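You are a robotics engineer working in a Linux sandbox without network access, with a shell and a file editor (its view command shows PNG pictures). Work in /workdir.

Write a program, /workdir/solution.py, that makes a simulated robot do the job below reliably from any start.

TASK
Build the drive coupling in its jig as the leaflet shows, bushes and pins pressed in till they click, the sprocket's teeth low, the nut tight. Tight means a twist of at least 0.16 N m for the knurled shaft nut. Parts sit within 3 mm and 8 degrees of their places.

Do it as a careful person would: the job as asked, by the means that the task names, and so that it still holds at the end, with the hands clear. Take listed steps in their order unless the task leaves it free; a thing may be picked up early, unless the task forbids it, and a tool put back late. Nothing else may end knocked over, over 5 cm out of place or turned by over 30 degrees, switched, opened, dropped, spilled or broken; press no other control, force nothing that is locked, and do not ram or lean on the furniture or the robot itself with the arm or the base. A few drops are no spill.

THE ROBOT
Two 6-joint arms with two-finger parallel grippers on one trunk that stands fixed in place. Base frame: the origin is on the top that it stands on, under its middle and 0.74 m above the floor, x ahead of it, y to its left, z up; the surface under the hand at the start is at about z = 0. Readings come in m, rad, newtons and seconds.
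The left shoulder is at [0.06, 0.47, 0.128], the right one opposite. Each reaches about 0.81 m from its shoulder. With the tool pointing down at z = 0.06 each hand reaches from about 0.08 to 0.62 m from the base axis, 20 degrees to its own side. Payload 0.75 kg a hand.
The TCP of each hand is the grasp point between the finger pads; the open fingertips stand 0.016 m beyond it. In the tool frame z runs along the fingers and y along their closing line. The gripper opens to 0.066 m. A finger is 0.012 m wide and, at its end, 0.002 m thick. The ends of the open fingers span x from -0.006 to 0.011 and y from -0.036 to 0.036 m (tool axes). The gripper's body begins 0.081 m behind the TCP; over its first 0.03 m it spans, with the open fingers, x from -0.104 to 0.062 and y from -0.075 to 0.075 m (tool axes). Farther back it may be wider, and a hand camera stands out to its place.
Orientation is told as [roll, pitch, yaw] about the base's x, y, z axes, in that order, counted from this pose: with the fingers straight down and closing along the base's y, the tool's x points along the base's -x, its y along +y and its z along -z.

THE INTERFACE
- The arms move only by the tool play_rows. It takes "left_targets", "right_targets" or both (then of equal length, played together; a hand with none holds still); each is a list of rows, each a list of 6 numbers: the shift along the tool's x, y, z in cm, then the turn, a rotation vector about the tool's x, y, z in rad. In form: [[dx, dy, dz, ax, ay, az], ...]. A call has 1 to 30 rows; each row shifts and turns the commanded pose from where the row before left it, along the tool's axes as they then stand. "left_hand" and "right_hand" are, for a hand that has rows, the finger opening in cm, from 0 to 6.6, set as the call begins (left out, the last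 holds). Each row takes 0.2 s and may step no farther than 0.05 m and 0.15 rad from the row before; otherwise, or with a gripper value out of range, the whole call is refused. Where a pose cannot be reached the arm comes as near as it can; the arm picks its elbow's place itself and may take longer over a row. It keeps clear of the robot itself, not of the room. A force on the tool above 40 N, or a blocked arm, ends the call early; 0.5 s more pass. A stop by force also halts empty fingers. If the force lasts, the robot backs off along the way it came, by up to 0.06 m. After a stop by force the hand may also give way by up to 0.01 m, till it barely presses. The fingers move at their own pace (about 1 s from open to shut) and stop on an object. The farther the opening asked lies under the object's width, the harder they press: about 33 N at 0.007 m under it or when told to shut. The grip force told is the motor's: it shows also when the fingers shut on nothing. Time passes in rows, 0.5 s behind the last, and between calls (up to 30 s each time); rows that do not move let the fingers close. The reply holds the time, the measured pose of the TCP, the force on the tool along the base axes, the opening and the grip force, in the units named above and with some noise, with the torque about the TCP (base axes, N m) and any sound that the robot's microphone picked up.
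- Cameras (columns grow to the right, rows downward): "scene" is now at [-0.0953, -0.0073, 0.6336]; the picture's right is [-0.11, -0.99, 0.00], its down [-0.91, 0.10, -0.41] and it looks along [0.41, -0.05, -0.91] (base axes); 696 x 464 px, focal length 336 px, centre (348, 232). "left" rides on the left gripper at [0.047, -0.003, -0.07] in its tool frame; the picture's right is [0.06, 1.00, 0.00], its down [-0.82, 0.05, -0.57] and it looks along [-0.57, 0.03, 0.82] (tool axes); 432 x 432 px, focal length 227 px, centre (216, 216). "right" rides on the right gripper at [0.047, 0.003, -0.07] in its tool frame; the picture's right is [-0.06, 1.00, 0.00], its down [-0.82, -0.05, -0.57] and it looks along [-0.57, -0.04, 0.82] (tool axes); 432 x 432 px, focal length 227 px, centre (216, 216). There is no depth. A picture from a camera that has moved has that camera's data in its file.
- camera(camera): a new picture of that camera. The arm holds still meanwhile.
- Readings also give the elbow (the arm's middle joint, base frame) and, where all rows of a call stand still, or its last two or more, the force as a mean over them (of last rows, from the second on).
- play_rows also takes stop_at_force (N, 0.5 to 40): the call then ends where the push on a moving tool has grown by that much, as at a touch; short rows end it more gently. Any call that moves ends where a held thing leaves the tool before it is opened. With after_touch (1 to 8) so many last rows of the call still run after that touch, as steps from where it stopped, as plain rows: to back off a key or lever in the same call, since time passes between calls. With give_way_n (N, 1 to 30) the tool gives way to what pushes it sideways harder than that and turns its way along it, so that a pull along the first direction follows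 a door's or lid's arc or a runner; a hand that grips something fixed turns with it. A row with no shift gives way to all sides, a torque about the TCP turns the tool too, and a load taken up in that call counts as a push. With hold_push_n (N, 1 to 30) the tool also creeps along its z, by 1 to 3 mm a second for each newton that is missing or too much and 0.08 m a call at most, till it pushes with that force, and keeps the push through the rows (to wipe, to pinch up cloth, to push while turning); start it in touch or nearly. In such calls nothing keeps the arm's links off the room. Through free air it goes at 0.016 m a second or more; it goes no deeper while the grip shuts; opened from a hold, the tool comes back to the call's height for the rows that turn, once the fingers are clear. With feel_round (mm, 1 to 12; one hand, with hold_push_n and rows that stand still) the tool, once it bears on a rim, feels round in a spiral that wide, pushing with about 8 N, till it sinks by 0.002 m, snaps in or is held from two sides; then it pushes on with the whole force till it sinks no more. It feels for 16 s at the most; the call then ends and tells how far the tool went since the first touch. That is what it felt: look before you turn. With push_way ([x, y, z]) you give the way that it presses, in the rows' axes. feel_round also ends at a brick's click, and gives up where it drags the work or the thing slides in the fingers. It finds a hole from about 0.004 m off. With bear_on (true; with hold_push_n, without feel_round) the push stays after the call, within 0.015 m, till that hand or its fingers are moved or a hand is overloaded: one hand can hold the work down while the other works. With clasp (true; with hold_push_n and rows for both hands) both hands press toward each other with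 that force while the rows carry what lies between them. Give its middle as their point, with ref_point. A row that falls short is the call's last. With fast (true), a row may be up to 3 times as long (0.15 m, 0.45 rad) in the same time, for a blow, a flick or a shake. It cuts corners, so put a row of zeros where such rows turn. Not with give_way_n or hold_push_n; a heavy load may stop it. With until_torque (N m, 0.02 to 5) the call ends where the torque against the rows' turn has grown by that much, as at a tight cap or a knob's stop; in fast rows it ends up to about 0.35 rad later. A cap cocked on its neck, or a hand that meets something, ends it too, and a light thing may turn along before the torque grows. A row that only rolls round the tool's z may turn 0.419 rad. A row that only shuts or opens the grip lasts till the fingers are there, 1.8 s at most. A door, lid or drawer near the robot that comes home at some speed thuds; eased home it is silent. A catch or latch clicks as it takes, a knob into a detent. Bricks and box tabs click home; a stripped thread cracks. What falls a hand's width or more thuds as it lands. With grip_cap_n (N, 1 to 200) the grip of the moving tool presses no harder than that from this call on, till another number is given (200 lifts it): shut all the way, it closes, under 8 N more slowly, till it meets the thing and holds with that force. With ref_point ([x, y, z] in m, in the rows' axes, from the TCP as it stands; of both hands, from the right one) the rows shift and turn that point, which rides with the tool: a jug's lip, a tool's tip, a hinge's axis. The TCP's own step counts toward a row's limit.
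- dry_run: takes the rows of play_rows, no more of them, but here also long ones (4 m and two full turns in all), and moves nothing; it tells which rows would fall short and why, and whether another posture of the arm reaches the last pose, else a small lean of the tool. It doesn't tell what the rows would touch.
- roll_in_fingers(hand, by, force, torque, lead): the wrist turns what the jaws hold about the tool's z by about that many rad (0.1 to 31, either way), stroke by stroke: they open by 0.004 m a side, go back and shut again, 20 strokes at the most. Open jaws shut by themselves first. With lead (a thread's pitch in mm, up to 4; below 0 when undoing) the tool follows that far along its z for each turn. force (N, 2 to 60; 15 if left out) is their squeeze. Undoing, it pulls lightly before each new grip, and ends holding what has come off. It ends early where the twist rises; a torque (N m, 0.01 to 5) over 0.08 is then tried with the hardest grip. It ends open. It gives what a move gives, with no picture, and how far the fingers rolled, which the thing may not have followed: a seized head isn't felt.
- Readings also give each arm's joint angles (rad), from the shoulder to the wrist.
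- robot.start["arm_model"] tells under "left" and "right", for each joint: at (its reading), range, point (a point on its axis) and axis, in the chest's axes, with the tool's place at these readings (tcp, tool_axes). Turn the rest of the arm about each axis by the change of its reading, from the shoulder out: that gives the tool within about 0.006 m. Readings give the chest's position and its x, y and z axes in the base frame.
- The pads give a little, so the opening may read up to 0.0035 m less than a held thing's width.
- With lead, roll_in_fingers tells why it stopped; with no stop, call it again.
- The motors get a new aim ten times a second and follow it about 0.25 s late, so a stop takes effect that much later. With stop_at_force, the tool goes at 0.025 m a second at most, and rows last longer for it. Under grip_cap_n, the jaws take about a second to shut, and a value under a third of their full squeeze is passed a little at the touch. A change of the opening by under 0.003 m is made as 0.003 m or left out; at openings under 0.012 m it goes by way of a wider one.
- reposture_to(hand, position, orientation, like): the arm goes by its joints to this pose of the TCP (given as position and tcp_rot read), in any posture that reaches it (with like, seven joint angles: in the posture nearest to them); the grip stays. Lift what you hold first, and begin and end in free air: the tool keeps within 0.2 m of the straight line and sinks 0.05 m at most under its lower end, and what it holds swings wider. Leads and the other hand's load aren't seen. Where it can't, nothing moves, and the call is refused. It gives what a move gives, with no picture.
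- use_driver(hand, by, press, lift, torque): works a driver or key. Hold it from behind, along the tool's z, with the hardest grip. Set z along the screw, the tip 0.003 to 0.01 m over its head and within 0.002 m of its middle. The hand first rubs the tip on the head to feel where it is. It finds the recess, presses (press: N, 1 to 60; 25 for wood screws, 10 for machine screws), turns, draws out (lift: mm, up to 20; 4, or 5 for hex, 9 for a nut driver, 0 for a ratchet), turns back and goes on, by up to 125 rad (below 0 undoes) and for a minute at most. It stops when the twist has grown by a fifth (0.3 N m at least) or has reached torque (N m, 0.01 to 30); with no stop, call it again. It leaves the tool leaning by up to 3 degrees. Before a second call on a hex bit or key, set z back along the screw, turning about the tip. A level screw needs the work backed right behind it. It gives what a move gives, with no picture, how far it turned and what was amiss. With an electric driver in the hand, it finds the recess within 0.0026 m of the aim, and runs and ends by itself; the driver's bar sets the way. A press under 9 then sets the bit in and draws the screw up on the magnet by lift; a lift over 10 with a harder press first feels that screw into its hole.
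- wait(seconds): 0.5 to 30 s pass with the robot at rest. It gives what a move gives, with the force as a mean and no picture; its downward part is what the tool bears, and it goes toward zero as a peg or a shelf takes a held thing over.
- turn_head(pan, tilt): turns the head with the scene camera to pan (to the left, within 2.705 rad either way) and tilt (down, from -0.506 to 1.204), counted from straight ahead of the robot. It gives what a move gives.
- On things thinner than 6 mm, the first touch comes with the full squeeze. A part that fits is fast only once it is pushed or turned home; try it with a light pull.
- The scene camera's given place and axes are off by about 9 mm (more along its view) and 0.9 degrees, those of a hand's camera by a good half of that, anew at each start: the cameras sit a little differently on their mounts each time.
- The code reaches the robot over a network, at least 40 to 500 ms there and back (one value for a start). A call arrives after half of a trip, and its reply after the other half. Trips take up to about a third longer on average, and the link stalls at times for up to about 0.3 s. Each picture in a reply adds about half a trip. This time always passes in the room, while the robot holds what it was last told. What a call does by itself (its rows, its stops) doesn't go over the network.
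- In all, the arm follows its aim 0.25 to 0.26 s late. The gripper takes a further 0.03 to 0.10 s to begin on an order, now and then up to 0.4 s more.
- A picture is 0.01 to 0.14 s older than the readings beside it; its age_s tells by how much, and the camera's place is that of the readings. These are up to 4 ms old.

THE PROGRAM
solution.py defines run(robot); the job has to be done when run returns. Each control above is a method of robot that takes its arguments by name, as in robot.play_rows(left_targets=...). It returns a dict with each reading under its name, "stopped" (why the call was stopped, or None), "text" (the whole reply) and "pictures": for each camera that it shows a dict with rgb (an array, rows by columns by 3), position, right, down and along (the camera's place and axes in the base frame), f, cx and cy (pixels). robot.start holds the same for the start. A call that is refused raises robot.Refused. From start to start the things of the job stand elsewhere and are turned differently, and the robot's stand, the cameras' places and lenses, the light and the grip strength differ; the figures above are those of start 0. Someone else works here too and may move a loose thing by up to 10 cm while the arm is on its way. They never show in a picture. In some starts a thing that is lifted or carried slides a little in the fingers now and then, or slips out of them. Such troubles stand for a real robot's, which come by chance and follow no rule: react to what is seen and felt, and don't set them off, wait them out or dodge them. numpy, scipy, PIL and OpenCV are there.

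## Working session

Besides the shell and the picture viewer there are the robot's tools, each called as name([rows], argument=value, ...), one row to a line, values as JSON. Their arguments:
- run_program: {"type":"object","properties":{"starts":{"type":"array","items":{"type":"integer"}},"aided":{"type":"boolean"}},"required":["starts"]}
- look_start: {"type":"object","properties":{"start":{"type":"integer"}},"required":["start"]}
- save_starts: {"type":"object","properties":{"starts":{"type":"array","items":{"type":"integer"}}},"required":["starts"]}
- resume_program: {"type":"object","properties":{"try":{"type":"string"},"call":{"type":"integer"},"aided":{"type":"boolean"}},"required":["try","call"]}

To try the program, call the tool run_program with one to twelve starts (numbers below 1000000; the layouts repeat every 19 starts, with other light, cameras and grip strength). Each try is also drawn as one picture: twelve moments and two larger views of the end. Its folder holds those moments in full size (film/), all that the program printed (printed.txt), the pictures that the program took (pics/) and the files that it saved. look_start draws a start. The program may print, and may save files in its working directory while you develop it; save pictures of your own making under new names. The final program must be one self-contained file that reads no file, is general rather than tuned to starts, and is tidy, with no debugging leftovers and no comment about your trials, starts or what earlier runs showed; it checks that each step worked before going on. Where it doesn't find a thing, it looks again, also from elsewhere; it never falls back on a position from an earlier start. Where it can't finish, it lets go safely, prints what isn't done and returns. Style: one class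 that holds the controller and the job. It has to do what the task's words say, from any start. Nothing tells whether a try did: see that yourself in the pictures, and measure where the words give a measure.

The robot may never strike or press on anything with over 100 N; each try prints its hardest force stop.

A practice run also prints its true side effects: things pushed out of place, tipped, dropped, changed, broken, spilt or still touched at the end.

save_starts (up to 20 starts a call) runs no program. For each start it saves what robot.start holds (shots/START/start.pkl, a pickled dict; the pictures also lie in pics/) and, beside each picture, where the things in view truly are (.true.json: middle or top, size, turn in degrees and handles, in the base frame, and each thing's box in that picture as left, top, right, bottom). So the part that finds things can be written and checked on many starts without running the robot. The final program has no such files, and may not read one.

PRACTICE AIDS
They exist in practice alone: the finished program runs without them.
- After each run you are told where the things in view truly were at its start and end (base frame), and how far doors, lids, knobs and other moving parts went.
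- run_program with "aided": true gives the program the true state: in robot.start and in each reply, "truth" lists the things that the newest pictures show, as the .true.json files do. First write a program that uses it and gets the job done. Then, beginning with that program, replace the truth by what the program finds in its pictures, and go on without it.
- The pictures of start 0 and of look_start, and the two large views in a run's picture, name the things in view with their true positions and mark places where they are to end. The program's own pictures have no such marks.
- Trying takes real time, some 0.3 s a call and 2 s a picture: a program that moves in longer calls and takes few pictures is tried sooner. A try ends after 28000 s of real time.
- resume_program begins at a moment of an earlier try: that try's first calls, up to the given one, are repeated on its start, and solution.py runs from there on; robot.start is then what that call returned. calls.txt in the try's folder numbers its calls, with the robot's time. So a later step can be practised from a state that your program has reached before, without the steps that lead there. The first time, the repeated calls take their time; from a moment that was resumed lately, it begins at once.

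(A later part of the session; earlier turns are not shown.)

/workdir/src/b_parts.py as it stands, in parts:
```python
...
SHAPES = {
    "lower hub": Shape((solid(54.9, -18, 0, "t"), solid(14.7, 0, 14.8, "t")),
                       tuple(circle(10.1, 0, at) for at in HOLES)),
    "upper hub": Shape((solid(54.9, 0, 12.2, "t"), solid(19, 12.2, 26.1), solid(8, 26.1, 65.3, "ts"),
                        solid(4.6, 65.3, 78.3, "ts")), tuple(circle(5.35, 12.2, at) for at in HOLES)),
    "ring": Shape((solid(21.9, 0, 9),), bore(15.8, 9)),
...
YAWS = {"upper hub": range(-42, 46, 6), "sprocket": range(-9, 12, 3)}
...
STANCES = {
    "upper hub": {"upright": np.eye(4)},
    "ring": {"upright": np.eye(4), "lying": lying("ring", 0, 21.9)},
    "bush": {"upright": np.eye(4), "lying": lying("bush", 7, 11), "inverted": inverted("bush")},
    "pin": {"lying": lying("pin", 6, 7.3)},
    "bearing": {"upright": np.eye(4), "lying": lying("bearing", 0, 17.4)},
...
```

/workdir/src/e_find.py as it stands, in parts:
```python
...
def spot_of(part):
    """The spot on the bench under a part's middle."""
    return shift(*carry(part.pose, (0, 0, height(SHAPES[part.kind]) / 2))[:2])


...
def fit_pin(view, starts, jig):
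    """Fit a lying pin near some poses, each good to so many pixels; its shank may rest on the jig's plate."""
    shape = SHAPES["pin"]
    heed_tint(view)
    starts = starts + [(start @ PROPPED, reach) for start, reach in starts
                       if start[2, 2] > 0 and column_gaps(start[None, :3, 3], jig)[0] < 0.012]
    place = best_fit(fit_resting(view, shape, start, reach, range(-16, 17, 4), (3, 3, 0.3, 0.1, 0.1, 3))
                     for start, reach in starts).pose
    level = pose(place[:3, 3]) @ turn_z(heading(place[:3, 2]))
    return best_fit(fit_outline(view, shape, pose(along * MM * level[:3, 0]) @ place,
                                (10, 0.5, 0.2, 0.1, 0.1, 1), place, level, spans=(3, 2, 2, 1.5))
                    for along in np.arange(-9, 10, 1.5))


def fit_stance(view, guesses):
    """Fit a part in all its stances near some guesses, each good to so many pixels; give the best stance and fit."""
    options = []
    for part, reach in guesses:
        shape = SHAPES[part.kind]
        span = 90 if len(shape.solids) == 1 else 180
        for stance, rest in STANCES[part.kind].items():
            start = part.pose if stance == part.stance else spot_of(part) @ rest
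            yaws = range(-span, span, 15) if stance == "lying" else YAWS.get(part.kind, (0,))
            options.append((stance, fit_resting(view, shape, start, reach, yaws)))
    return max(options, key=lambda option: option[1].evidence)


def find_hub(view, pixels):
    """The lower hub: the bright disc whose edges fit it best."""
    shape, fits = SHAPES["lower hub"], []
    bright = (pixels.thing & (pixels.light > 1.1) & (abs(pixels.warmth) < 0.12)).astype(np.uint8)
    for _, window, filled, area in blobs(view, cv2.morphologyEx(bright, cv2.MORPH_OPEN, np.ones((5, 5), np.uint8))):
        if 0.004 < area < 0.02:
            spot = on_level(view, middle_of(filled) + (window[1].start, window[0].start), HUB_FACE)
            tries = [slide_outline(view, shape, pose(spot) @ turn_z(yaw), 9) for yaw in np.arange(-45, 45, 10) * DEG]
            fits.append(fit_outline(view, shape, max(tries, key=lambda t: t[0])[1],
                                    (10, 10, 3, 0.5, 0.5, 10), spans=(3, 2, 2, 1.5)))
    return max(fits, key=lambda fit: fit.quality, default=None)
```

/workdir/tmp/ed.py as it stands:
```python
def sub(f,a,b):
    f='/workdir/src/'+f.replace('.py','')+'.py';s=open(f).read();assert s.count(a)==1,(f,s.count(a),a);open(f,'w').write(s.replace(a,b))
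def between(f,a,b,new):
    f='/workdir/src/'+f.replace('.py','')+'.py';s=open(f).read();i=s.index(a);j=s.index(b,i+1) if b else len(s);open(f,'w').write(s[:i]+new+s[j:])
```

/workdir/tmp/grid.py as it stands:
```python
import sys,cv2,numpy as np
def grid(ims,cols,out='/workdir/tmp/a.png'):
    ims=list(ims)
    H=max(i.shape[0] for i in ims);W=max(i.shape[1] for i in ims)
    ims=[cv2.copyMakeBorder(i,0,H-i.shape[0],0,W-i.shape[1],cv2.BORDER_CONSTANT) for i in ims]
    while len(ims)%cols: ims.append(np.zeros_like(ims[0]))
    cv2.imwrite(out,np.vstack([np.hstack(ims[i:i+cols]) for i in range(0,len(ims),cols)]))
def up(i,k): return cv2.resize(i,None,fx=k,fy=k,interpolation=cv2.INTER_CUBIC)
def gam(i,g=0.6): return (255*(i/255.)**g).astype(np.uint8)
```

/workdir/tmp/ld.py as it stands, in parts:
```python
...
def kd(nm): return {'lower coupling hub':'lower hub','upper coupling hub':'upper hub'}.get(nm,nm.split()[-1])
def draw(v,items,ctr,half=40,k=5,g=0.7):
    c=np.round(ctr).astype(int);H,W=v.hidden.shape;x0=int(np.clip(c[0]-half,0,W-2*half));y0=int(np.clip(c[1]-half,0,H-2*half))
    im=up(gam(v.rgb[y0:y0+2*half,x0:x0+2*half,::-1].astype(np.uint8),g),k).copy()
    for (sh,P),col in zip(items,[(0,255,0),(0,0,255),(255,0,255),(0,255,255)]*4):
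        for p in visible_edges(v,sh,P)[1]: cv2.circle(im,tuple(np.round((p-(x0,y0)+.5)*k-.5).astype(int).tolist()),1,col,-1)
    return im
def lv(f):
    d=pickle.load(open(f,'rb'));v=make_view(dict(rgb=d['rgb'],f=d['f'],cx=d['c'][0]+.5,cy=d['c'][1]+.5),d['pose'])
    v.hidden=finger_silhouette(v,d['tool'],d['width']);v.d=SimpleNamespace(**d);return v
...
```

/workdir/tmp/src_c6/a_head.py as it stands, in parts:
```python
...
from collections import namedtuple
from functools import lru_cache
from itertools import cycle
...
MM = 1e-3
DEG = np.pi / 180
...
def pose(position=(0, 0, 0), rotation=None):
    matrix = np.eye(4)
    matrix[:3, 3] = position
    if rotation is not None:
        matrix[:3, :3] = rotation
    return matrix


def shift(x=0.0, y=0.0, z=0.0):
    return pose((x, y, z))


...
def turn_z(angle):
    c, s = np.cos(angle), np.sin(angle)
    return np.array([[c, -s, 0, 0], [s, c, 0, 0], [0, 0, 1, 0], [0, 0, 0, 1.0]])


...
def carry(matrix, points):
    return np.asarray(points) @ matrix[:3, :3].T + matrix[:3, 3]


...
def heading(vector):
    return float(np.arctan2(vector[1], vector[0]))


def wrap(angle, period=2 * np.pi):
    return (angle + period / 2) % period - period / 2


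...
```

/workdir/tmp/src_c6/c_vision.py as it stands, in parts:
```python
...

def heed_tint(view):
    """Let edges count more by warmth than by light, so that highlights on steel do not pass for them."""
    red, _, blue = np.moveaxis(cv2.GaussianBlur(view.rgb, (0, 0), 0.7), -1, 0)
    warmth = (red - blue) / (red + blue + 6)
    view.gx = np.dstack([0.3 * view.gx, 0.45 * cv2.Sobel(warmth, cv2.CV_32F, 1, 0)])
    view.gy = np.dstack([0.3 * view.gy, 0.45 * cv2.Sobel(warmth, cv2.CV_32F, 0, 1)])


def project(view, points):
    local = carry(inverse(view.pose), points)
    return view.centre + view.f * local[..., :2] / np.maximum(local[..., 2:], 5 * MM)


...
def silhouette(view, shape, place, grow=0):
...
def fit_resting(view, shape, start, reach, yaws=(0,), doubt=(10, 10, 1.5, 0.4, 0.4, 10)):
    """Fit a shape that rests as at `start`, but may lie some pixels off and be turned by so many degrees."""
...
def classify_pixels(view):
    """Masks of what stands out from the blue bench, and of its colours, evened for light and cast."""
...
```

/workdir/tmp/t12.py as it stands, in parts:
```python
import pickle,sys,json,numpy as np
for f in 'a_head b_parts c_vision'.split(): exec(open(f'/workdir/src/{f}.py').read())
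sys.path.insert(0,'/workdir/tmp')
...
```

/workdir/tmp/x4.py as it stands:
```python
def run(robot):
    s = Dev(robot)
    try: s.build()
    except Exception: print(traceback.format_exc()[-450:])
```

```bash
cd /workdir && cat src/h_pick.py; cat tmp/q9.py tmp/sv.py tmp/ld.py
```

```text
    # ------------------------------------------------------------ taking and setting down

    def bench_plan(self, hand, part, place, grasp):
        """The best way to hold a part with this grasp where it rests at a place."""
        opening = min((GRIPS[part.kind].width + 14) * MM, OPEN)
        tools = [spun @ grasp for spun in spins(place, 2 if part.stance == "lying" else 24)]
        cost, tool = self.best_tool(hand, tools, opening, self.obstacles(but=part))
        return Plan(cost, hand, grasp, tool)

    def seat(self, step, at):
        return self.hub @ shift(at[0] * MM, at[1] * MM, step.seat * MM)

    def seat_plan(self, hand, step, grasp):
        """The best way to bring a part that is held so to one of its free places, and that place."""
        opening, obstacles = (GRIPS[step.kind].width + 7) * MM, self.obstacles()
        plans = []
        for at in self.free_places(step):
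            tools = [seat @ grasp for seat in spins(self.seat(step, at), 4 if step.kind == "upper hub" else 24)]
            cost, tool = self.best_tool(hand, tools, opening, obstacles, (step.clear - step.seat + 12) * MM, 3 * MM)
            plans.append((Plan(cost, hand, grasp, tool), at))
        return min(plans, key=lambda pair: pair[0].cost)

    def free_places(self, step):
        return [at for at in step.places if (step, at) not in self.fitted]

    def free_spots(self, part):
        """Poses for a part to rest in, with room around them, where both arms may reach."""
        spots = np.array([(x, y, 0.02) for x in np.arange(0.08, 0.46, 0.04) for y in np.arange(-0.3, 0.31, 0.04)])
        room = np.minimum(column_gaps(spots, self.obstacles(but=part)), clutter_gaps(spots, self.clutter))
        room -= max(radius(SHAPES[part.kind]), 0.025)
        best = np.argsort(0.3 * abs(spots[:, 1]) - np.minimum(room, 0.06))
        return [place @ STANCES[part.kind][part.stance] for spot in spots[best][room[best] > 0.02][:25]
                for place in spins(shift(*spot[:2]), 12 if part.stance == "lying" else 1)]

    def landing(self, hand, kind, stance, grasp):
        """The best way to set a part that is held so down in a stance."""
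        part = SimpleNamespace(kind=kind, stance=stance)
        return min((self.bench_plan(hand, part, place, grasp) for place in self.free_spots(part)),
                   key=lambda plan: plan.cost, default=Plan(np.inf, hand, grasp, None))

    def ways_on(self, step, stance):
        """How a part can go on from a stance: each a cost, a hand, a grasp and, to turn it, a plan to set it down."""
        if (step.kind, stance) in RIGHTED:
            grasp, landed = (grasp_pose(step.kind, tilt) for tilt in TURNING_LEANS[stance])
            puts = [self.landing(hand, step.kind, RIGHTED[step.kind, stance], landed) for hand in HANDS]
            return [(put.cost, put.hand, grasp, put) for put in puts]
        grasps = [(grasp_pose(step.kind, tilt), cost) for tilt, cost in GRIPS[step.kind].leans.items()]
        return [(cost + self.seat_plan(hand, step, grasp)[0].cost, hand, grasp, None)
                for hand in HANDS for grasp, cost in grasps]

    def choose(self, step):
        """A part for this step, how to take it, and how to set it down first if it cannot go straight on."""
        parts = self.candidates(step.kind)
        ways = {stance: self.ways_on(step, stance) for stance in {part.stance for part in parts}}

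        def straight_on(part, place):
            plans = [(cost, self.bench_plan(hand, part, place, grasp), put)
                     for cost, hand, grasp, put in ways[part.stance] if np.isfinite(cost)]
            return min(((cost + take.cost + 5 * part.doubt, take, put) for cost, take, put in plans),
                       key=lambda option: option[0], default=(np.inf, None, None))

        options = [(*straight_on(part, part.pose), part) for part in parts[:len(self.free_places(step))]]
        for part in parts:
            if min(option[0] for option in options) < DETOUR + 2:
                break
            takes = [(self.bench_plan(hand, part, part.pose, grasp), cost)
                     for hand in HANDS for grasp, cost in bench_grasps(part)]
            takes = sorted((take for take in takes if np.isfinite(take[0].cost)), key=lambda t: t[0].cost + t[1])[:3]
            for place in self.free_spots(part) if takes else ():
                then = straight_on(part, place)[0]
                for take, cost in takes if np.isfinite(then) else ():
                    put = self.bench_plan(take.hand, part, place, take.grasp)
                    options.append((DETOUR + take.cost + cost + put.cost + then, take, put, part))
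        cost, take, put, part = min(options, key=lambda option: option[0], default=(np.inf, None, None, None))
        if not np.isfinite(cost):
            for part in parts:
                self.forget(part)
            raise Setback(f"no {step.kind} is in reach")
        return part, take, put

    def forget(self, part):
        """Take a part off the list, and doubt it if the scene camera shows it there again."""
        self.parts = [other for other in self.parts if other is not part]
        self.misses.append(part)

    def measure(self, hand, part):
        """Find a part again in the hand's picture, and how it rests; None if it is not there."""
        view, seen = self.bench_view(hand)
        seen = [other for other in seen if other.kind == part.kind]
        guesses = [(part, 30)] + [(other, 6) for other in seen if apart(other, part) < 0.035]
        if part.kind == "pin":
            starts = [(guess.pose, reach) for guess, reach in guesses]
            stance, fit = part.stance, fit_pin(view, starts, columns(JIG, self.hub))
        else:
            stance, fit = fit_stance(view, guesses)
        if fit.quality < (0.4 if part.kind == "pin" else 0.5):
            for other in seen:
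                if other.clear and 0.035 <= apart(other, part) < 0.12:
                    self.note_close(other)
            return None
        axis = fit.pose[:3, 2] if stance == "lying" else STANCES[part.kind][stance][:3, 2]
        part.pose = pose(fit.pose[:3, 3], swing(fit.pose[:3, 2], axis)[:3, :3] @ fit.pose[:3, :3])
        part.stance, part.seen_close = stance, True
        return fit

    def pick(self, part, plan):
        hand, arm, grip = plan.hand, self.arms[plan.hand], GRIPS[part.kind]
        self.grip(hand, min((grip.width + 30) * MM, OPEN))
        self.travel(hand, shift(z=HOVER + 0.01) @ plan.tool)
        tool, opening = plan.tool, min((grip.width + 14) * MM, OPEN)
        for rise in (max(height(SHAPES[part.kind]) * part.pose[2, 2] - grip.tips * MM, 0.015) + 0.007, None):
            before = part.pose
            if not self.measure(hand, part):
                self.forget(part)
                raise Setback(f"the {part.kind} is not where it was")
            turn = wrap(heading(part.pose[:3, 2]) - heading(before[:3, 2])) if part.stance == "lying" else 0.0
            tool = pose(part.pose[:3, 3]) @ turn_z(turn) @ pose(-before[:3, 3]) @ tool
            cost = self.awkwardness(hand, tool, opening, self.obstacles(but=part))
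            if abs(turn) > 0.4 or abs(part.pose - before)[2, 2] > 0.1 or cost > plan.cost + 2:
                raise Setback(f"the {part.kind} has to be taken another way")
            if rise:
                self.slide(hand, shift(z=rise) @ tool)
        self.grip(hand, opening)
        self.home_in(hand, tool, run_up=10 * MM, pace=3 * MM)
        short = (self.tool(hand) - tool)[2, 3]
        self.grip(hand, 0.0)
        part.seen_close = False
        if not self.holds(hand, part.kind):
            self.dead_ends.append((hand, tool))
            raise Setback(f"the fingers missed the {part.kind}")
        resting = part.pose if part.kind in YAWS else tool @ inverse(plan.grasp)
        gripped = inverse(self.tool(hand)) @ shift(z=short * (short > MM)) @ resting
        gripped[1, 3] = 0
        self.parts = [other for other in self.parts if other is not part]
        arm.held = SimpleNamespace(kind=part.kind, pose=gripped, jolted=False)
        self.slide(hand, shift(z=HOVER) @ tool)
        self.check_held(hand, self.look(hand))
        if carry(arm.held.pose @ inverse(gripped), PINCH)[2] - PINCH[2] > 6 * MM:
            self.set_down(plan._replace(tool=tool))
            raise Setback(f"the {part.kind} has slid too far in the fingers")

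    def holds(self, hand, kind):
        """Whether the fingers stand as far apart as that part is wide; a bush gives."""
        return -(14 if kind == "bush" else 5) < self.width(hand) / MM - GRIPS[kind].width < 2

    def check_held(self, hand, view):
        """Measure how the part sits in the fingers, where it may have slid or swung."""
        held, tool = self.arms[hand].held, self.tool(hand)
        if not self.holds(hand, held.kind):
            raise Setback(f"the {held.kind} has slipped")
        shape, pinch = SHAPES[held.kind], tool @ pose(PINCH)
        if held.kind == "bush":
            shape = shape._replace(squash=(self.width(hand) + MM) / (2 * radius(shape)))
        moves = [(np.eye(4), 1)]
        moves += [(shift(z=-drop * MM), 0.8) for drop in np.arange(5, height(shape) / MM - GRIPS[held.kind].tips, 5)]
        moves += [(pinch @ turn_y(side * angle * DEG) @ inverse(pinch), 0.9 if held.jolted else 0.5)
                  for angle in (10, 20, 30, 42) for side in (1, -1)]
        fits = []
        for move, weight in moves:
            expected = move @ tool @ held.pose
            tries = [fit_outline(view, shape, start, (1.5, 0.5, 1, 0.7, 3, 3), expected, pinch)
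                     for start in (expected, slide_outline(view, shape, expected, 12)[1])]
            fits += [fit._replace(evidence=fit.evidence * weight) for fit in tries]
        fit = best_fit(fits)
        if fit.quality > 0.5:
            held.pose = inverse(tool) @ fit.pose
        return fit

    def sight_hub(self, hand, view):
        """Where the hand's camera has the assembly, in that arm's own reckoning; it can turn in the jig."""
        held, shape = self.arms[hand].held, self.assembly()
        hidden = view.hidden.copy()
        if held:
            view.hidden |= silhouette(view, SHAPES[held.kind], self.tool(hand) @ held.pose, 3)
        slid, fits = slide_outline(view, shape, self.hub, 12)[1], []
        for yaw in range(-36, 37, 4):
            turn = turn_z(yaw * DEG)
            for start in (slid,) if yaw else (slid, self.hub):
                fit = fit_outline(view, shape, start @ turn, (3, 3, 0.8, 0.3, 0.3, 2), self.hub @ turn)
                fits.append(fit._replace(evidence=fit.evidence - (6 + 0.2 * abs(yaw) if yaw else 0)))
        view.hidden = hidden
        fit = best_fit(fits)
        if fit.quality < 0.5:
            return self.hub
        self.hub = self.hub @ turn_z(heading((inverse(self.hub) @ fit.pose)[:3, 0]))
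        return fit.pose
exec(open('/workdir/tmp/ld.py').read())
ims=[];ex=[]
for f in sorted(glob.glob('runs/030_*/v/*.pkl'))+['runs/032_start76/v/%04d.pkl'%n for n in (792,802,837)]+['runs/032_start96/v/%04d.pkl'%n for n in (720,728,764,797,832)]:
    v=lv(f)
    if v.d.held: continue
    for t in v.d.truth:
        k=kd(t['name'])
        if k not in STANCES or k=='pin' or t.get('tilt',0)<20: continue
        c=np.array(t['centre']);d=np.linalg.norm(c-v.pose[:3,3]);px=project(v,c[None])
        if d>0.2 or not in_sight(v,px+[[-25,0],[25,0],[0,25],[0,-25],[0,0]]).all(): continue
        o={st:fit_resting(v,SHAPES[k],shift(*c[:2])@rest,30,range(0,360,15) if st=='lying' else (0,)) for st,rest in STANCES[k].items()}
        b=max(o,key=lambda s:o[s].evidence)
        print(f[5:],k,t['tilt'],'d %.2f'%d,b,' '.join('%s %.0f/%.2f'%(s[0],x.evidence,x.quality) for s,x in o.items()))
        ims.append(draw(v,[(SHAPES[k],o[b].pose)],project(v,carry(o[b].pose,[[0,0,.008]]))[0],40,2.5))
grid(ims[:30],6)
# show saved views with their fits: half, then run:call ...
exec(open('/workdir/tmp/ld.py').read())
ims=[];half=int(sys.argv[1])
for a in sys.argv[2:]:
    if ':' in a:
        r,a=a.split(':');run=glob.glob('/workdir/runs/'+r.replace('.','_start'))[0];FT=pickle.load(open(run+'/fits.pkl','rb')) if glob.glob(run+'/fits.pkl') else []
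    n=int(a);v=lv(run+'/v/%04d.pkl'%n);s=CouplingBuilder.__new__(CouplingBuilder);s.fitted=[(Step(*a),b) for a,b in v.d.fitted]
    it=[(SHAPES[k] if k else s.assembly(),P) for m,nm,k,P in FT if m==n]
    im=draw(v,it,(216,205),half,160/half);cv2.putText(im,str(n),(4,14),0,.5,(0,255,255),1);ims.append(im)
grid(ims,min(4,len(ims)))
import pickle,sys,json,glob,numpy as np
exec(compile(''.join(open(f).read()+'\n' for f in sorted(glob.glob('/workdir/src/*.py'))),'src','exec'))
sys.path.insert(0,'/workdir/tmp')
from grid import *
np.set_printoptions(precision=2,suppress=True,linewidth=200)
def kd(nm): return {'lower coupling hub':'lower hub','upper coupling hub':'upper hub'}.get(nm,nm.split()[-1])
def draw(v,items,ctr,half=40,k=5,g=0.7):
    c=np.round(ctr).astype(int);H,W=v.hidden.shape;x0=int(np.clip(c[0]-half,0,W-2*half));y0=int(np.clip(c[1]-half,0,H-2*half))
    im=up(gam(v.rgb[y0:y0+2*half,x0:x0+2*half,::-1].astype(np.uint8),g),k).copy()
    for (sh,P),col in zip(items,[(0,255,0),(0,0,255),(255,0,255),(0,255,255)]*4):
        for p in visible_edges(v,sh,P)[1]: cv2.circle(im,tuple(np.round((p-(x0,y0)+.5)*k-.5).astype(int).tolist()),1,col,-1)
    return im
def lv(f):
    d=pickle.load(open(f,'rb'));v=make_view(dict(rgb=d['rgb'],f=d['f'],cx=d['c'][0]+.5,cy=d['c'][1]+.5),d['pose'])
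    v.hidden=finger_silhouette(v,d['tool'],d['width']);v.d=SimpleNamespace(**d);return v
def state(run,name):
    s=CouplingBuilder.__new__(CouplingBuilder);n,d=pickle.load(open(f'/workdir/runs/{run}/st_{name}.pkl','rb'));vars(s).update(d);s.fitted=[(STEPS[a],b) for a,b in s.fitted];return s
def scene_pic(run,idx=-1):
    f=sorted(glob.glob(f'/workdir/runs/{run}/pics/*scene.png'),key=lambda f:int(f.split('/')[-1].split('_')[0]))[idx];j=json.load(open(f[:-3]+'json'));j=j.get('camera',j)
    return dict(j,rgb=cv2.imread(f)[...,::-1])
def last_state(run):
    return state(run,sorted(glob.glob(f'/workdir/runs/{run}/st_*.pkl'))[-1][-6:-4])
def resurvey(s,run,idx=-1):
    p=scene_pic(run,idx);s.park=lambda h:None;s.robot=SimpleNamespace(camera=lambda camera:{'pictures':{'scene':p}});s.survey();return s
def clutter_map(s,k=6):
    H=((s.clutter<0)*(np.arange(GRID_SHAPE[2])+1)).max(2)
    im=cv2.applyColorMap(np.uint8(np.clip(H*12,0,255)),cv2.COLORMAP_JET);im[H==0]=255;im=up(im,k).copy()
    px=lambda x,y:(int(((y-GRID_CORNER[1])/GRID_STEP+.5)*k),int(((x-GRID_CORNER[0])/GRID_STEP+.5)*k))
    for x,y,r,b,t in s.obstacles(): cv2.circle(im,px(x,y),int(r/GRID_STEP*k),(0,0,0),1)
    return im[::-1,::-1][:].copy()
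def layout(k):
    "a builder after the first survey of layout k, and the true things"
    run=(glob.glob('/workdir/runs/027_start%d'%k)+glob.glob('/workdir/runs/027_start%d'%(k+19))+glob.glob('/workdir/runs/026_start%d'%k)+glob.glob('/workdir/runs/024_start%d'%k))[0].split('/')[-1]
    s=state(run,'00' if run.startswith('027') else '01');s.fitted=[];s.parts=[];s.misses=[];resurvey(s,run,2 if len(glob.glob(f'/workdir/runs/{run}/pics/*scene.png'))>2 and not run.startswith('027') else -1)
    T=pickle.load(open(f'/workdir/runs/{run}/truth.pkl','rb')) if run.startswith('027') else None
    return s,run,T
def truth_of(run):
    T={}
    if glob.glob(f'/workdir/runs/{run}/truth.pkl'): L=[pickle.load(open(f'/workdir/runs/{run}/truth.pkl','rb'))]
    else: L=[pickle.load(open(f,'rb'))['truth'] for f in sorted(glob.glob(f'/workdir/runs/{run}/v/*.pkl'))[:12]]
    for l in L:
        for t in l: T[(t['name'],round(t['centre'][0],2),round(t['centre'][1],2))]=t
    return [t for t in T.values()]
```

```bash
cd /workdir && cat src/i_fit.py
```

```text
    def let_go(self, hand):
        arm = self.arms[hand]
        kind, arm.held = arm.held.kind, None
        self.take_aim(hand)
        self.grip(hand, (GRIPS[kind].width + 7) * MM)

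    def set_down(self, plan):
        """Lower the held part onto the bench, let go, and keep in mind where it is."""
        hand, held = plan.hand, self.arms[plan.hand].held
        lowest = shape_points(SHAPES[held.kind], plan.tool @ held.pose)[:, 2].min()
        tool = shift(z=max(-lowest, -2 * MM)) @ plan.tool
        self.travel(hand, shift(z=0.025) @ tool)
        self.slide(hand, shift(z=-1.5 * MM) @ tool, pace=0.006)
        self.let_go(hand)
        self.slide(hand, shift(z=HOVER) @ tool)
        place, stances = plan.tool @ inverse(plan.grasp), STANCES[held.kind]
        stance = min(stances, key=lambda name: abs(stances[name] - place)[2, 2])
        self.parts.append(loose_part(held.kind, stance, place))

    def lift_clear(self, hand):
        """Raise the held part straight up, off the shaft if it is on it."""
        tool = self.tool(hand)
        foot = tool @ self.arms[hand].held.pose
        top = HUB_FACE + height(self.assembly()) if flat_gap(foot, self.hub) < 0.015 else 0.0
        self.slide(hand, shift(z=max(top + 0.012 - foot[2, 3], 0.025)) @ tool, pace=0.004)

    def put_back(self, hand):
        held = self.arms[hand].held
        self.lift_clear(hand)
        self.check_held(hand, self.look(hand))
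        grasps = (inverse(held.pose), grasp_pose(held.kind, 0), grasp_pose(held.kind, 84))
        plans = (self.landing(hand, held.kind, stance, grasp) for grasp in grasps for stance in STANCES[held.kind])
        plan = next((plan for plan in plans if np.isfinite(plan.cost)), None)
        if plan is None:
            raise Setback(f"there is no room to put the {held.kind} down")
        self.set_down(plan)
        self.unsure.clear()

    # ------------------------------------------------------------ fitting

    def rise(self, hand, seat):
        """How high the held part's foot is over a seat."""
        return (self.tool(hand) @ self.arms[hand].held.pose - seat)[2, 3]

    def beside_hub(self, hand, tool):
        """A pose near this one where the held pin does not melt into the bright hub in the picture."""
        held = self.arms[hand].held
        for way in (0.035, 0.05, 0.065):
            tools = [pose(way * spun[:3, 0]) @ tool for spun in spins(np.eye(4))]
            tools = [moved for moved in tools if flat_gap(moved @ held.pose, self.hub) > 0.071]
            cost, best = self.best_tool(hand, tools, self.width(hand), self.obstacles(), 0.005)
            if cost < 4:
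                return best
        return tool

    def line_up(self, hand, step):
        """Bring the held part over its place and see both in one picture; give the seat and which place it is."""
        held = self.arms[hand].held
        plan, at = self.seat_plan(hand, step, inverse(held.pose))
        if not np.isfinite(plan.cost):
            raise Setback(f"the {step.kind} cannot be brought to its place as it is held")
        on_hub = inverse(self.hub) @ plan.tool @ held.pose
        above = shift(z=(step.clear - step.seat + 13) * MM) @ plan.tool
        self.travel(hand, self.beside_hub(hand, above) if step.kind == "pin" else above)
        view = self.look(hand)
        self.check_held(hand, view)
        if step.kind == "pin":
            self.slide(hand, above)
            view = self.look(hand)
        return (self.hub if step.kind == "upper hub" else self.sight_hub(hand, view)) @ on_hub, at

    def feel_in(self, hand, step, seat):
        """Lower the held part lightly into its mouth; where it is held up, stir it in widening circles."""
        arm, mouth = self.arms[hand], (step.mouth - step.seat) * MM
        foot, tool = arm.held.pose[:3, 3], shift(z=mouth) @ seat @ inverse(arm.held.pose)
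        depth = min(0.6 * mouth, 6 * MM)
        self.slide(hand, shift(z=max(step.clear - step.mouth + 4, 11) * MM) @ tool)
        self.home_in(hand, shift(z=-depth / 2) @ tool, foot, gap=depth / 2 + 2.5 * MM, run_up=7 * MM)
        aim, asked, circles = arm.aim, self.rise(hand, seat), [0.8 * MM, 1.6 * MM, 2.5 * MM, 3.5 * MM]
        give = self.softness(hand) * MM
        while self.rise(hand, seat) > mouth - depth:
            miss, lag = (seat - self.tool(hand) @ arm.held.pose)[:2, 3], self.rise(hand, seat) - asked
            drop = min(3.7 * give - max(lag, 0), 4.5 * MM) if lag < 2.5 * give else 0.8 * give
            aim, asked = aim + self.fine_turns(hand, foot, np.r_[0.5 * miss, -drop]), asked - drop
            if lag < 2.5 * give:
                self.rock(hand, np.linspace(arm.aim, aim, 7)[1:])
            elif circles:
                size = circles.pop(0)
                self.rock(hand, [aim + self.fine_turns(hand, foot, size * turn_z(angle)[:3, 0])
                                 for angle in np.arange(20) * np.pi / 6] + [aim])
            else:
                return False
        return True

    def sink(self, hand, seat):
        """Lower the held part in short steps till it is held up; tell how far it stays from home."""
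        held, stalls = self.arms[hand].held, 0
        rise = self.rise(hand, seat)
        while stalls < 3 and rise > 0.5 * MM:
            self.slide(hand, shift(z=max(rise - 5 * MM, -2 * MM)) @ seat @ inverse(held.pose), pace=0.002)
            if flat_gap(self.tool(hand) @ held.pose, seat) > 3.5 * MM:
                return np.inf
            before, rise = rise, self.rise(hand, seat)
            stalls = stalls + 1 if rise > before - MM else 0
        return rise

    def insert(self, hand, step):
        """Put the held part into a place of its own, and tell which."""
        held = self.arms[hand].held
        for _ in range(3):
            seat, at = self.line_up(hand, step)
            self.unsure = [(step, at)]
            self.sounds.clear()
            if step.kind == "nut":
                self.start_nut(hand, step, seat)
                return at
            if self.feel_in(hand, step, seat) and self.sink(hand, seat) < min(9, 0.6 * (step.mouth - step.seat)) * MM:
                return at
            held.jolted = True
            self.dead_ends.append((hand, seat @ inverse(held.pose)))
            self.lift_clear(hand)
        raise Setback(f"the {step.kind} does not go in")

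    def fit(self, hand, step):
        at = self.insert(hand, step)
        self.let_go(hand)
        self.slide(hand, shift(z=0.035) @ self.tool(hand))
        self.settle(step, at, self.inspect(hand, step, at))

    def settle(self, step, at, rise=None):
        """Make sure that a part is in its place, and bring it home if it is not yet."""
        for _ in range(4):
            if self.clicked() if step.kind in PUSH_FITS else self.is_home(step, rise):
                break
            hand, tool = self.pressing_pose(step, at)
            if rise is None:
                self.grip(hand, WIDE)
                self.travel(hand, shift(z=0.04) @ tool)
                rise = self.inspect(hand, step, at)
                if rise is None:
                    self.unsure.remove((step, at))
                    raise Setback(f"the {step.kind} is not in its place")
            else:
                if step.kind == "nut":
                    self.resume_nut(step, rise)
                else:
                    self.press(hand, step, tool, rise)
                rise = None if self.clicked() or step.kind == "nut" else self.inspect(hand, step, at)
        if not self.clicked() and not self.is_home(step, rise):
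            raise Setback(f"the {step.kind} does not go home")
        self.unsure.remove((step, at))
        self.fitted.append((step, at))
        self.sounds.clear()

    def is_home(self, step, rise):
        return rise is not None and (rise < 4.5 * MM and self.tight if step.kind == "nut" else rise < 2.5 * MM)

    def clicked(self):
        return any("snap" in sound or "click" in sound for sound in self.sounds)

    def inspect(self, hand, step, at):
        """How high a part that was let go stands over its seat; None if it is not seen there."""
        view, part, below = self.look(hand), SHAPES[step.kind], self.assembly()
        hidden = view.hidden.copy()
        for z in (0, 0.01, 0.02):
            view.hidden |= silhouette(view, part, shift(z=z) @ self.seat(step, at), 2)
        hub = self.sight_hub(hand, view) if step.kind != "upper hub" else self.hub
        view.hidden = hidden
        seat = hub @ inverse(self.hub) @ self.seat(step, at)
        fits = []
        for z in np.arange(0, step.clear - step.seat + 3, 2):
            blockers = raised(below, -step.seat - z, -np.array(at)).solids
            shape = part._replace(solids=part.solids + tuple(s._replace(edges="") for s in blockers))
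            fits += [fit_outline(view, shape, seat @ shift(z=z * MM) @ turn_z(yaw * DEG), (0.4, 0.4, 3, 1, 1, 1),
                                 spans=(3, 2, 2, 1.5)) for yaw in (YAWS[step.kind] if part.lines else (0,))]
        fit = max(fits, key=lambda fit: fit.quality)
        return (fit.pose - seat)[2, 3] if fit.quality > 0.4 else None

    def pressing_pose(self, step, at, tilts=(0, 12, -12)):
        """The hand, with the other one parked, and the tool's pose to press on a part in its place."""
        opening, top = PRESSES[step.kind]
        tools = [spun @ turn_y(tilt * DEG) @ DOWN @ pose(-PAD_TIP) for tilt in tilts
                 for spun in spins(self.seat(step, at) @ shift(z=top * MM))]
        obstacles = self.obstacles()
        _, hand, tool = min(((self.awkwardness(hand, tool, opening * MM, obstacles, 0.04, 3 * MM)
                              + min(self.awkwardness(hand, shift(z=0.03) @ tool, WIDE, obstacles, 0.01), 50)
                              + 8 * lean(tool, DOWN) + 0.7 * self.parked(hand), hand, tool)
                             for hand in HANDS for tool in tools), key=lambda option: option[0])
        self.make_room(hand)
        return hand, tool

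    def press(self, hand, step, tool, rise):
        """Press a part home with the fingertips, harder and harder till it clicks."""
        self.grip(hand, PRESSES[step.kind][0] * MM)
        self.travel(hand, shift(z=max(rise, 0) + 0.02) @ tool)
        self.home_in(hand, shift(z=max(rise, 0)) @ tool, gap=3.5 * MM, run_up=5 * MM, pace=2.5 * MM)
        for force in (7, 14, 20, 25, 29, 33, 37) if step.kind in PUSH_FITS else (6, 12):
            self.push(hand, tool, force)
            if self.clicked() or self.reply[hand + "_wrist_force"][2] > 32 or flat_gap(self.tool(hand), tool) > 8 * MM:
                break
        self.push(hand, tool, 0)
        self.slide(hand, shift(z=0.035) @ tool)
        if not self.clicked():
            self.grip(hand, WIDE)

    # ------------------------------------------------------------ the nut

    def roll(self, hand, angle):
        """Roll the hand, the way that runs a nut down, and give the torque that it then reads."""
        aim = self.arms[hand].aim + ROLL * SENSES[hand] * angle
        self.play(hand, [aim, aim, aim])
        return self.reply[hand + "_wrist_torque"][2]

    def roll_left(self, hand):
        return STROKE / 2 - (self.arms[hand].aim * SENSES[hand])[5]

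    def new_grip(self, hand, seat):
        """Open, roll back and take the nut again."""
        self.take_aim(hand)
        self.grip(hand, 0.04)
        self.roll(hand, self.roll_left(hand) - STROKE)
        now = self.tool(hand)
        tool = pose(seat[:3, 3] + 9 * MM * UP, (swing(now[:3, 2], -UP) @ now)[:3, :3]) @ pose(-ROLL_TIP)
        self.slide(hand, shift(z=7 * MM) @ tool)
        self.home_in(hand, tool, ROLL_TIP, run_up=5 * MM, pace=2.5 * MM)
        self.grip(hand, 0.0)
        if not self.holds(hand, "nut"):
            raise Setback("the fingers missed the nut")
        return self.tool(hand)

    def start_nut(self, hand, step, seat):
        """Set the held nut on its thread with a light push, and screw it on."""
        arm, mouth = self.arms[hand], (step.mouth - step.seat) * MM
        foot = arm.held.pose[:3, 3]
        self.home_in(hand, shift(z=mouth) @ seat @ inverse(arm.held.pose), foot, gap=1.5 * MM)
        aim = arm.aim + self.fine_turns(hand, foot, (mouth - self.rise(hand, seat) - 4 * MM) * UP)
        self.rock(hand, np.linspace(arm.aim, aim, 9)[1:])
        held, arm.held, angle = arm.held, None, self.roll_left(hand)
        self.run_down(hand, seat, THREAD - angle, [self.roll(hand, angle)])
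        arm.held = held

    def resume_nut(self, step, rise):
        """Go on with a nut that stands on its thread."""
        hand, tool = self.pressing_pose(step, MIDDLE[0], tilts=(0,))
        self.grip(hand, 0.04)
        self.travel(hand, shift(z=0.03) @ tool)
        seat = self.sight_hub(hand, self.look(hand)) @ shift(z=step.seat * MM)
        self.roll(hand, self.roll_left(hand) - 1.5)
        idle = [self.roll(hand, 0.3) for _ in range(5)]
        self.run_down(hand, seat, min(rise / PITCH * 2 * np.pi, THREAD), idle)
        self.take_aim(hand)
        self.grip(hand, 0.04)
        self.slide(hand, shift(z=0.035) @ self.tool(hand))

    def run_down(self, hand, seat, to_go, torques):
        """Turn the nut till it is tight, in short steps over the last of about so many radians.

        The twist counts from what the wrist reads while the nut runs free. The hand bears down
        meanwhile: too little, and the hub turns in the jig; too much, and the fingers slide.
        """
        force, strained, tries, tool, tips = 14, [], 0, None, []
        while to_go > -20 and tries < 5:
            if tool is None or tips[-1] < 2 * MM or len(strained) > 5 or self.roll_left(hand) < 0.05:
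                if len(strained) > 2:
                    slid = tips[-4] - tips[-1] > 2 * MM
                    force, tries = force + (-2 if slid else 3), tries + 1
                tool, strained = self.new_grip(hand, seat), []
                if to_go < STROKE + 7:
                    self.push(hand, tool, force)
                tips.append((carry(self.tool(hand), ROLL_TIP) - seat[:3, 3])[2])
            angle = min(self.roll_left(hand), max(to_go - 7, 0.12), STROKE / 3)
            torques.append(self.roll(hand, angle))
            tips.append((carry(self.tool(hand), ROLL_TIP) - seat[:3, 3])[2])
            to_go -= angle
            twist = torques[-1] - np.median(torques[:30])
            strained = strained + [twist] if twist > 0.06 else []
            enough = TWIST + 0.044 - 0.009 * tries
            if len(strained) > 1 and (twist > enough + 0.04 or np.mean(strained[-2:]) > enough) and tips[-1] > MM:
                self.tight = True
                return
        raise Setback("the nut does not get tight")

    # ------------------------------------------------------------ the whole job

    def attempt(self, step):
        """Try to get one part of this step into its place, or nearer to it."""
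        if self.unsure:
            self.settle(*self.unsure[-1])
            return
        self.survey()
        if not self.candidates(step.kind):
            self.search(step.kind)
            self.survey()
        part, take, put = self.choose(step)
        self.pick(part, take)
        if put:
            self.set_down(put)
        else:
            self.fit(take.hand, step)

    def free_hands(self):
        """Get the hands free after a setback, putting back what they still hold."""
        for hand, arm in self.arms.items():
            if arm.held or not self.parked(hand):
                self.take_aim(hand)
                if arm.held and self.holds(hand, arm.held.kind):
                    self.put_back(hand)
                else:
                    arm.held = None
                    self.grip(hand, min(self.width(hand) + 0.012, OPEN))
                    self.slide(hand, shift(z=0.03) @ self.tool(hand))

    def persist(self, action, done, patience):
        """Repeat an action till it is done, has been tried so often or finds nothing; tell whether it is done."""
        troubled, self.vain_searches = False, 0
        for _ in range(patience):
            if done() or self.vain_searches > 3:
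                break
            try:
                if troubled:
                    self.free_hands()
                troubled = False
                action()
            except (Setback, self.robot.Refused) as setback:
                print(f"Setback: {setback}.")
                troubled = True
        return done()

    def build(self):
        if self.persist(self.prepare, lambda: self.ready, 4):
            for step in STEPS:
                if not self.persist(lambda: self.attempt(step), lambda: not self.free_places(step),
                                    12 + 4 * len(step.places)):
                    break
        self.persist(self.withdraw, lambda: all(self.parked(hand) and not self.arms[hand].held for hand in HANDS), 3)
        missing = [f"{len(self.free_places(step))} x {step.kind}" for step in STEPS if self.free_places(step)]
        print(f"Not fitted: {', '.join(missing)}." if missing else "The coupling is built and its nut is tight.")

    def withdraw(self):
        self.free_hands()
        for hand in HANDS:
            self.park(hand)


def run(robot):
    CouplingBuilder(robot).build()
```

```bash
cd /workdir && cat > tmp/q10.py <<'EOF'
exec(open('/workdir/tmp/ld.py').read())
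import copy
ims=[]
L=[('033_start0',(868,876,884,892,900,902)),('033_start13',(1079,1088)),('033_start1',(871,879))]
for run,ns in L:
  for n in ns:
    f='runs/%s/v/%04d.pkl'%(run,n)
    v=lv(f)
    for t in v.d.truth:
        k=kd(t['name'])
        if k!='nut': continue
        c=np.array(t['centre']);print(run,n,{a:t[a] for a in t if a not in('box','name')})
        for mode in (0,1):
            v=lv(f)
            if mode: heed_tint(v)
            res=[]
            for yaw in range(0,360,15):
                fit=fit_resting(v,SHAPES[k],shift(*c[:2])@turn_z(yaw*DEG)@STANCES[k]['lying'],30)
                res.append(fit)
            res.sort(key=lambda x:-x.evidence)
            b=res[0];opp=[r for r in res if abs(wrap(heading(r.pose[:3,2])-heading(b.pose[:3,2])))>2.5][0]
            mid=lambda P:carry(P,(0,0,.008))
            print('   mode',mode,'best %.0f/%.2f head %.0f off %s | opp %.0f/%.2f head %.0f'%(b.evidence,b.quality,heading(b.pose[:3,2])/DEG,(mid(b.pose)-c)/MM,opp.evidence,opp.quality,heading(opp.pose[:3,2])/DEG))
            ims.append(draw(v,[(SHAPES[k],b.pose)],project(v,carry(b.pose,[[0,0,.008]]))[0],45,2.6))
grid(ims,6)
EOF
python3 tmp/q10.py
```

```text
033_start0 868 {'centre': [0.123, -0.22, 0.015], 'size': [0.029, 0.029, 0.016], 'yaw': 31.0, 'tilt': 90, 'foot_top_z': [-0.004, 0.033]}
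   mode 0 best 52/0.62 head 121 off [-1.15 -5.62 -1.68] | opp 41/0.61 head -60
   mode 1 best 54/0.70 head -60 off [-1.71  0.06 -2.54] | opp 33/0.50 head 121
033_start0 876 {'centre': [0.123, -0.22, 0.015], 'size': [0.029, 0.029, 0.016], 'yaw': 31.0, 'tilt': 90, 'foot_top_z': [-0.004, 0.033]}
   mode 0 best 47/0.67 head -60 off [-0.25  0.6  -1.17] | opp 15/0.47 head 121
   mode 1 best 72/0.87 head -60 off [-2.61 -0.52 -1.18] | opp 25/0.59 head 121
033_start0 884 {'centre': [0.123, -0.22, 0.015], 'size': [0.029, 0.029, 0.016], 'yaw': 31.0, 'tilt': 90, 'foot_top_z': [-0.004, 0.033]}
   mode 0 best 58/0.72 head -60 off [-1.23  0.26 -2.73] | opp 53/0.67 head 120
   mode 1 best 77/0.84 head -60 off [-1.59 -0.49 -1.53] | opp 30/0.48 head 119
033_start0 892 {'centre': [0.123, -0.22, 0.015], 'size': [0.029, 0.029, 0.016], 'yaw': 31.0, 'tilt': 90, 'foot_top_z': [-0.004, 0.033]}
   mode 0 best 57/0.74 head -61 off [ 0.05  0.83 -1.48] | opp 17/0.49 head 120
   mode 1 best 63/0.80 head -60 off [-1.63  0.09 -1.24] | opp 26/0.59 head 120
033_start0 900 {'centre': [0.123, -0.22, 0.015], 'size': [0.029, 0.029, 0.016], 'yaw': 31.0, 'tilt': 90, 'foot_top_z': [-0.004, 0.033]}
   mode 0 best 64/0.76 head -61 off [-3.52 -1.13 -2.18] | opp 28/0.47 head 119
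   mode 1 best 76/0.84 head -60 off [-2.41 -1.09 -1.09] | opp 56/0.71 head 119
033_start0 902 {'centre': [0.123, -0.22, 0.015], 'size': [0.029, 0.029, 0.016], 'yaw': 31.0, 'tilt': 90, 'foot_top_z': [-0.004, 0.033]}
   mode 0 best 76/0.73 head -61 off [-1.17  0.48 -2.79] | opp 56/0.61 head 119
   mode 1 best 82/0.75 head -61 off [-1.43 -0.3  -0.22] | opp 63/0.65 head 120
033_start13 1079 {'centre': [0.08, -0.178, 0.015], 'size': [0.029, 0.029, 0.016], 'yaw': 150.0, 'tilt': 90, 'foot_top_z': [-0.006, 0.035]}
   mode 0 best 37/0.63 head -122 off [-0.98  1.62 -1.55] | opp 26/0.50 head 58
   mode 1 best 44/0.68 head -119 off [-0.39  1.13 -1.52] | opp 34/0.57 head 60
033_start13 1088 {'centre': [0.08, -0.178, 0.015], 'size': [0.029, 0.029, 0.016], 'yaw': 150.0, 'tilt': 90, 'foot_top_z': [-0.006, 0.035]}
   mode 0 best 29/0.64 head -118 off [-1.34  2.02 -1.6 ] | opp 25/0.55 head 62
   mode 1 best 33/0.67 head -120 off [-0.49  1.22 -1.3 ] | opp 29/0.60 head 60
033_start1 871 {'centre': [0.189, -0.302, 0.014], 'size': [0.029, 0.029, 0.016], 'yaw': 31.0, 'tilt': 90, 'foot_top_z': [-0.006, 0.035]}
   mode 0 best 53/0.60 head 121 off [ 8.55  2.27 -0.76] | opp 30/0.51 head -59
   mode 1 best 48/0.57 head 119 off [8.39 1.47 1.06] | opp 18/0.43 head -61
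033_start1 879 {'centre': [0.189, -0.302, 0.014], 'size': [0.029, 0.029, 0.016], 'yaw': 31.0, 'tilt': 90, 'foot_top_z': [-0.006, 0.035]}
   mode 0 best 36/0.70 head 120 off [ 8.33  1.15 -0.56] | opp 29/0.57 head -60
   mode 1 best 39/0.67 head -59 off [5.12 5.56 0.3 ] | opp 36/0.70 head 121
```

View /workdir/tmp/a.png

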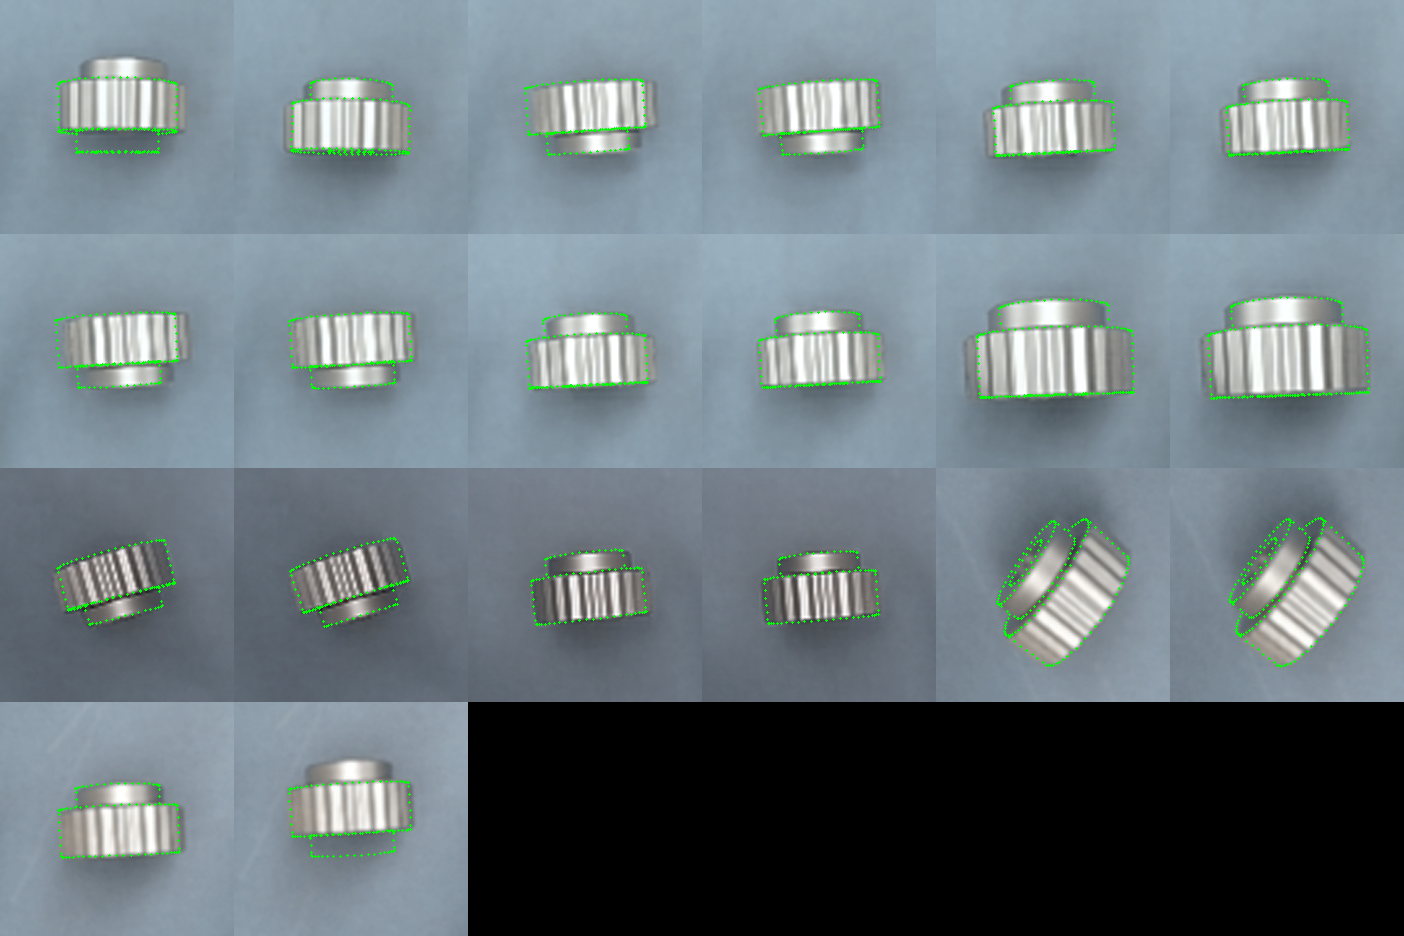

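```bash
cd /workdir && cp -r src tmp/src_c7 && cat > tmp/e1.py <<'EOF'
from ed import *
between('c_vision','def heed_tint(view):','def project(view','''def tinted(view):
    """The view with edges that count more by warmth than by light, so that highlights on steel do not pass for them."""
    red, _, blue = np.moveaxis(cv2.GaussianBlur(view.rgb, (0, 0), 0.7), -1, 0)
    warmth, view = (red - blue) / (red + blue + 6), copy(view)
    view.gx = np.dstack([0.3 * view.gx, 0.45 * cv2.Sobel(warmth, cv2.CV_32F, 1, 0)])
    view.gy = np.dstack([0.3 * view.gy, 0.45 * cv2.Sobel(warmth, cv2.CV_32F, 0, 1)])
    return view


''')
sub('a_head','from functools','from copy import copy\nfrom functools')
sub('e_find','''    shape = SHAPES["pin"]
    heed_tint(view)
''','''    shape, view = SHAPES["pin"], tinted(view)
''')
between('e_find','def fit_stance(view','def find_hub','''def fit_lying(view, shape, start, reach):
    """Fit a part on its side; a stepped one points the way in which it covers the least bare bench."""
    view, bare = tinted(view), classify_pixels(view).bare
    fits = [fit_resting(view, shape, start, reach, range(way - 90, way + 90, 15))
            for way in ((0, 180) if len(shape.solids) > 1 else (0,))]
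    covered = [silhouette(view, shape, fit.pose) for fit in fits]
    return fits[np.argmax([fit.quality - (bare & mask).sum() / (mask.sum() + 1) for fit, mask in zip(fits, covered)])]


def fit_stance(view, part, guesses):
    """Fit a part in all its stances near some guesses, each good to so many pixels; give the best stance and fit."""
    shape, options = SHAPES[part.kind], []
    for guess, reach in guesses:
        for stance, rest in STANCES[part.kind].items():
            if stance == "lying":
                fit = fit_lying(view, shape, spot_of(guess) @ turn_z(heading(part.pose[:3, 2])) @ rest, reach)
            else:
                start = guess.pose if stance == guess.stance else spot_of(guess) @ rest
                fit = fit_resting(view, shape, start, reach, YAWS.get(part.kind, (0,)))
            options.append((stance, fit))
    return max(options, key=lambda option: option[1].evidence)


''')
sub('h_pick','fit_stance(view, guesses)','fit_stance(view, part, guesses)')
EOF
cat tmp/ed.py; cd tmp && python3 e1.py; cd ..; cat tmp/q8.py; grep -n "heed_tint" -r src tmp/dev.py tmp/x4.py
```

```text
def sub(f,a,b):
    f='/workdir/src/'+f.replace('.py','')+'.py';s=open(f).read();assert s.count(a)==1,(f,s.count(a),a);open(f,'w').write(s.replace(a,b))
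def between(f,a,b,new):
    f='/workdir/src/'+f.replace('.py','')+'.py';s=open(f).read();i=s.index(a);j=s.index(b,i+1) if b else len(s);open(f,'w').write(s[:i]+new+s[j:])
exec(open('/workdir/tmp/ld.py').read())
import os,time
rng=np.random.default_rng(0)
def scores(v,kind,xy):
    out={}
    for st,rest in STANCES[kind].items():
        out[st]=fit_resting(v,SHAPES[kind],shift(*xy)@rest,30,range(0,360,15) if st=='lying' else (0,))
    return out
rows=[]
for run in sorted(glob.glob('runs/03[12]_*'))[int(sys.argv[1])::2]:
    for n,nm,k,P in pickle.load(open(run+'/fits.pkl','rb')):
        if nm!='measure' or len(STANCES[k])<2: continue
        v=lv(run+'/v/%04d.pkl'%n); o=scores(v,k,P[:2,3]+rng.normal(0,.004,2))
        rows.append((run[5:],n,k,{s:(f.evidence,f.quality) for s,f in o.items()}))
pickle.dump(rows,open('tmp/neg%s.pkl'%sys.argv[1],'wb'))
```

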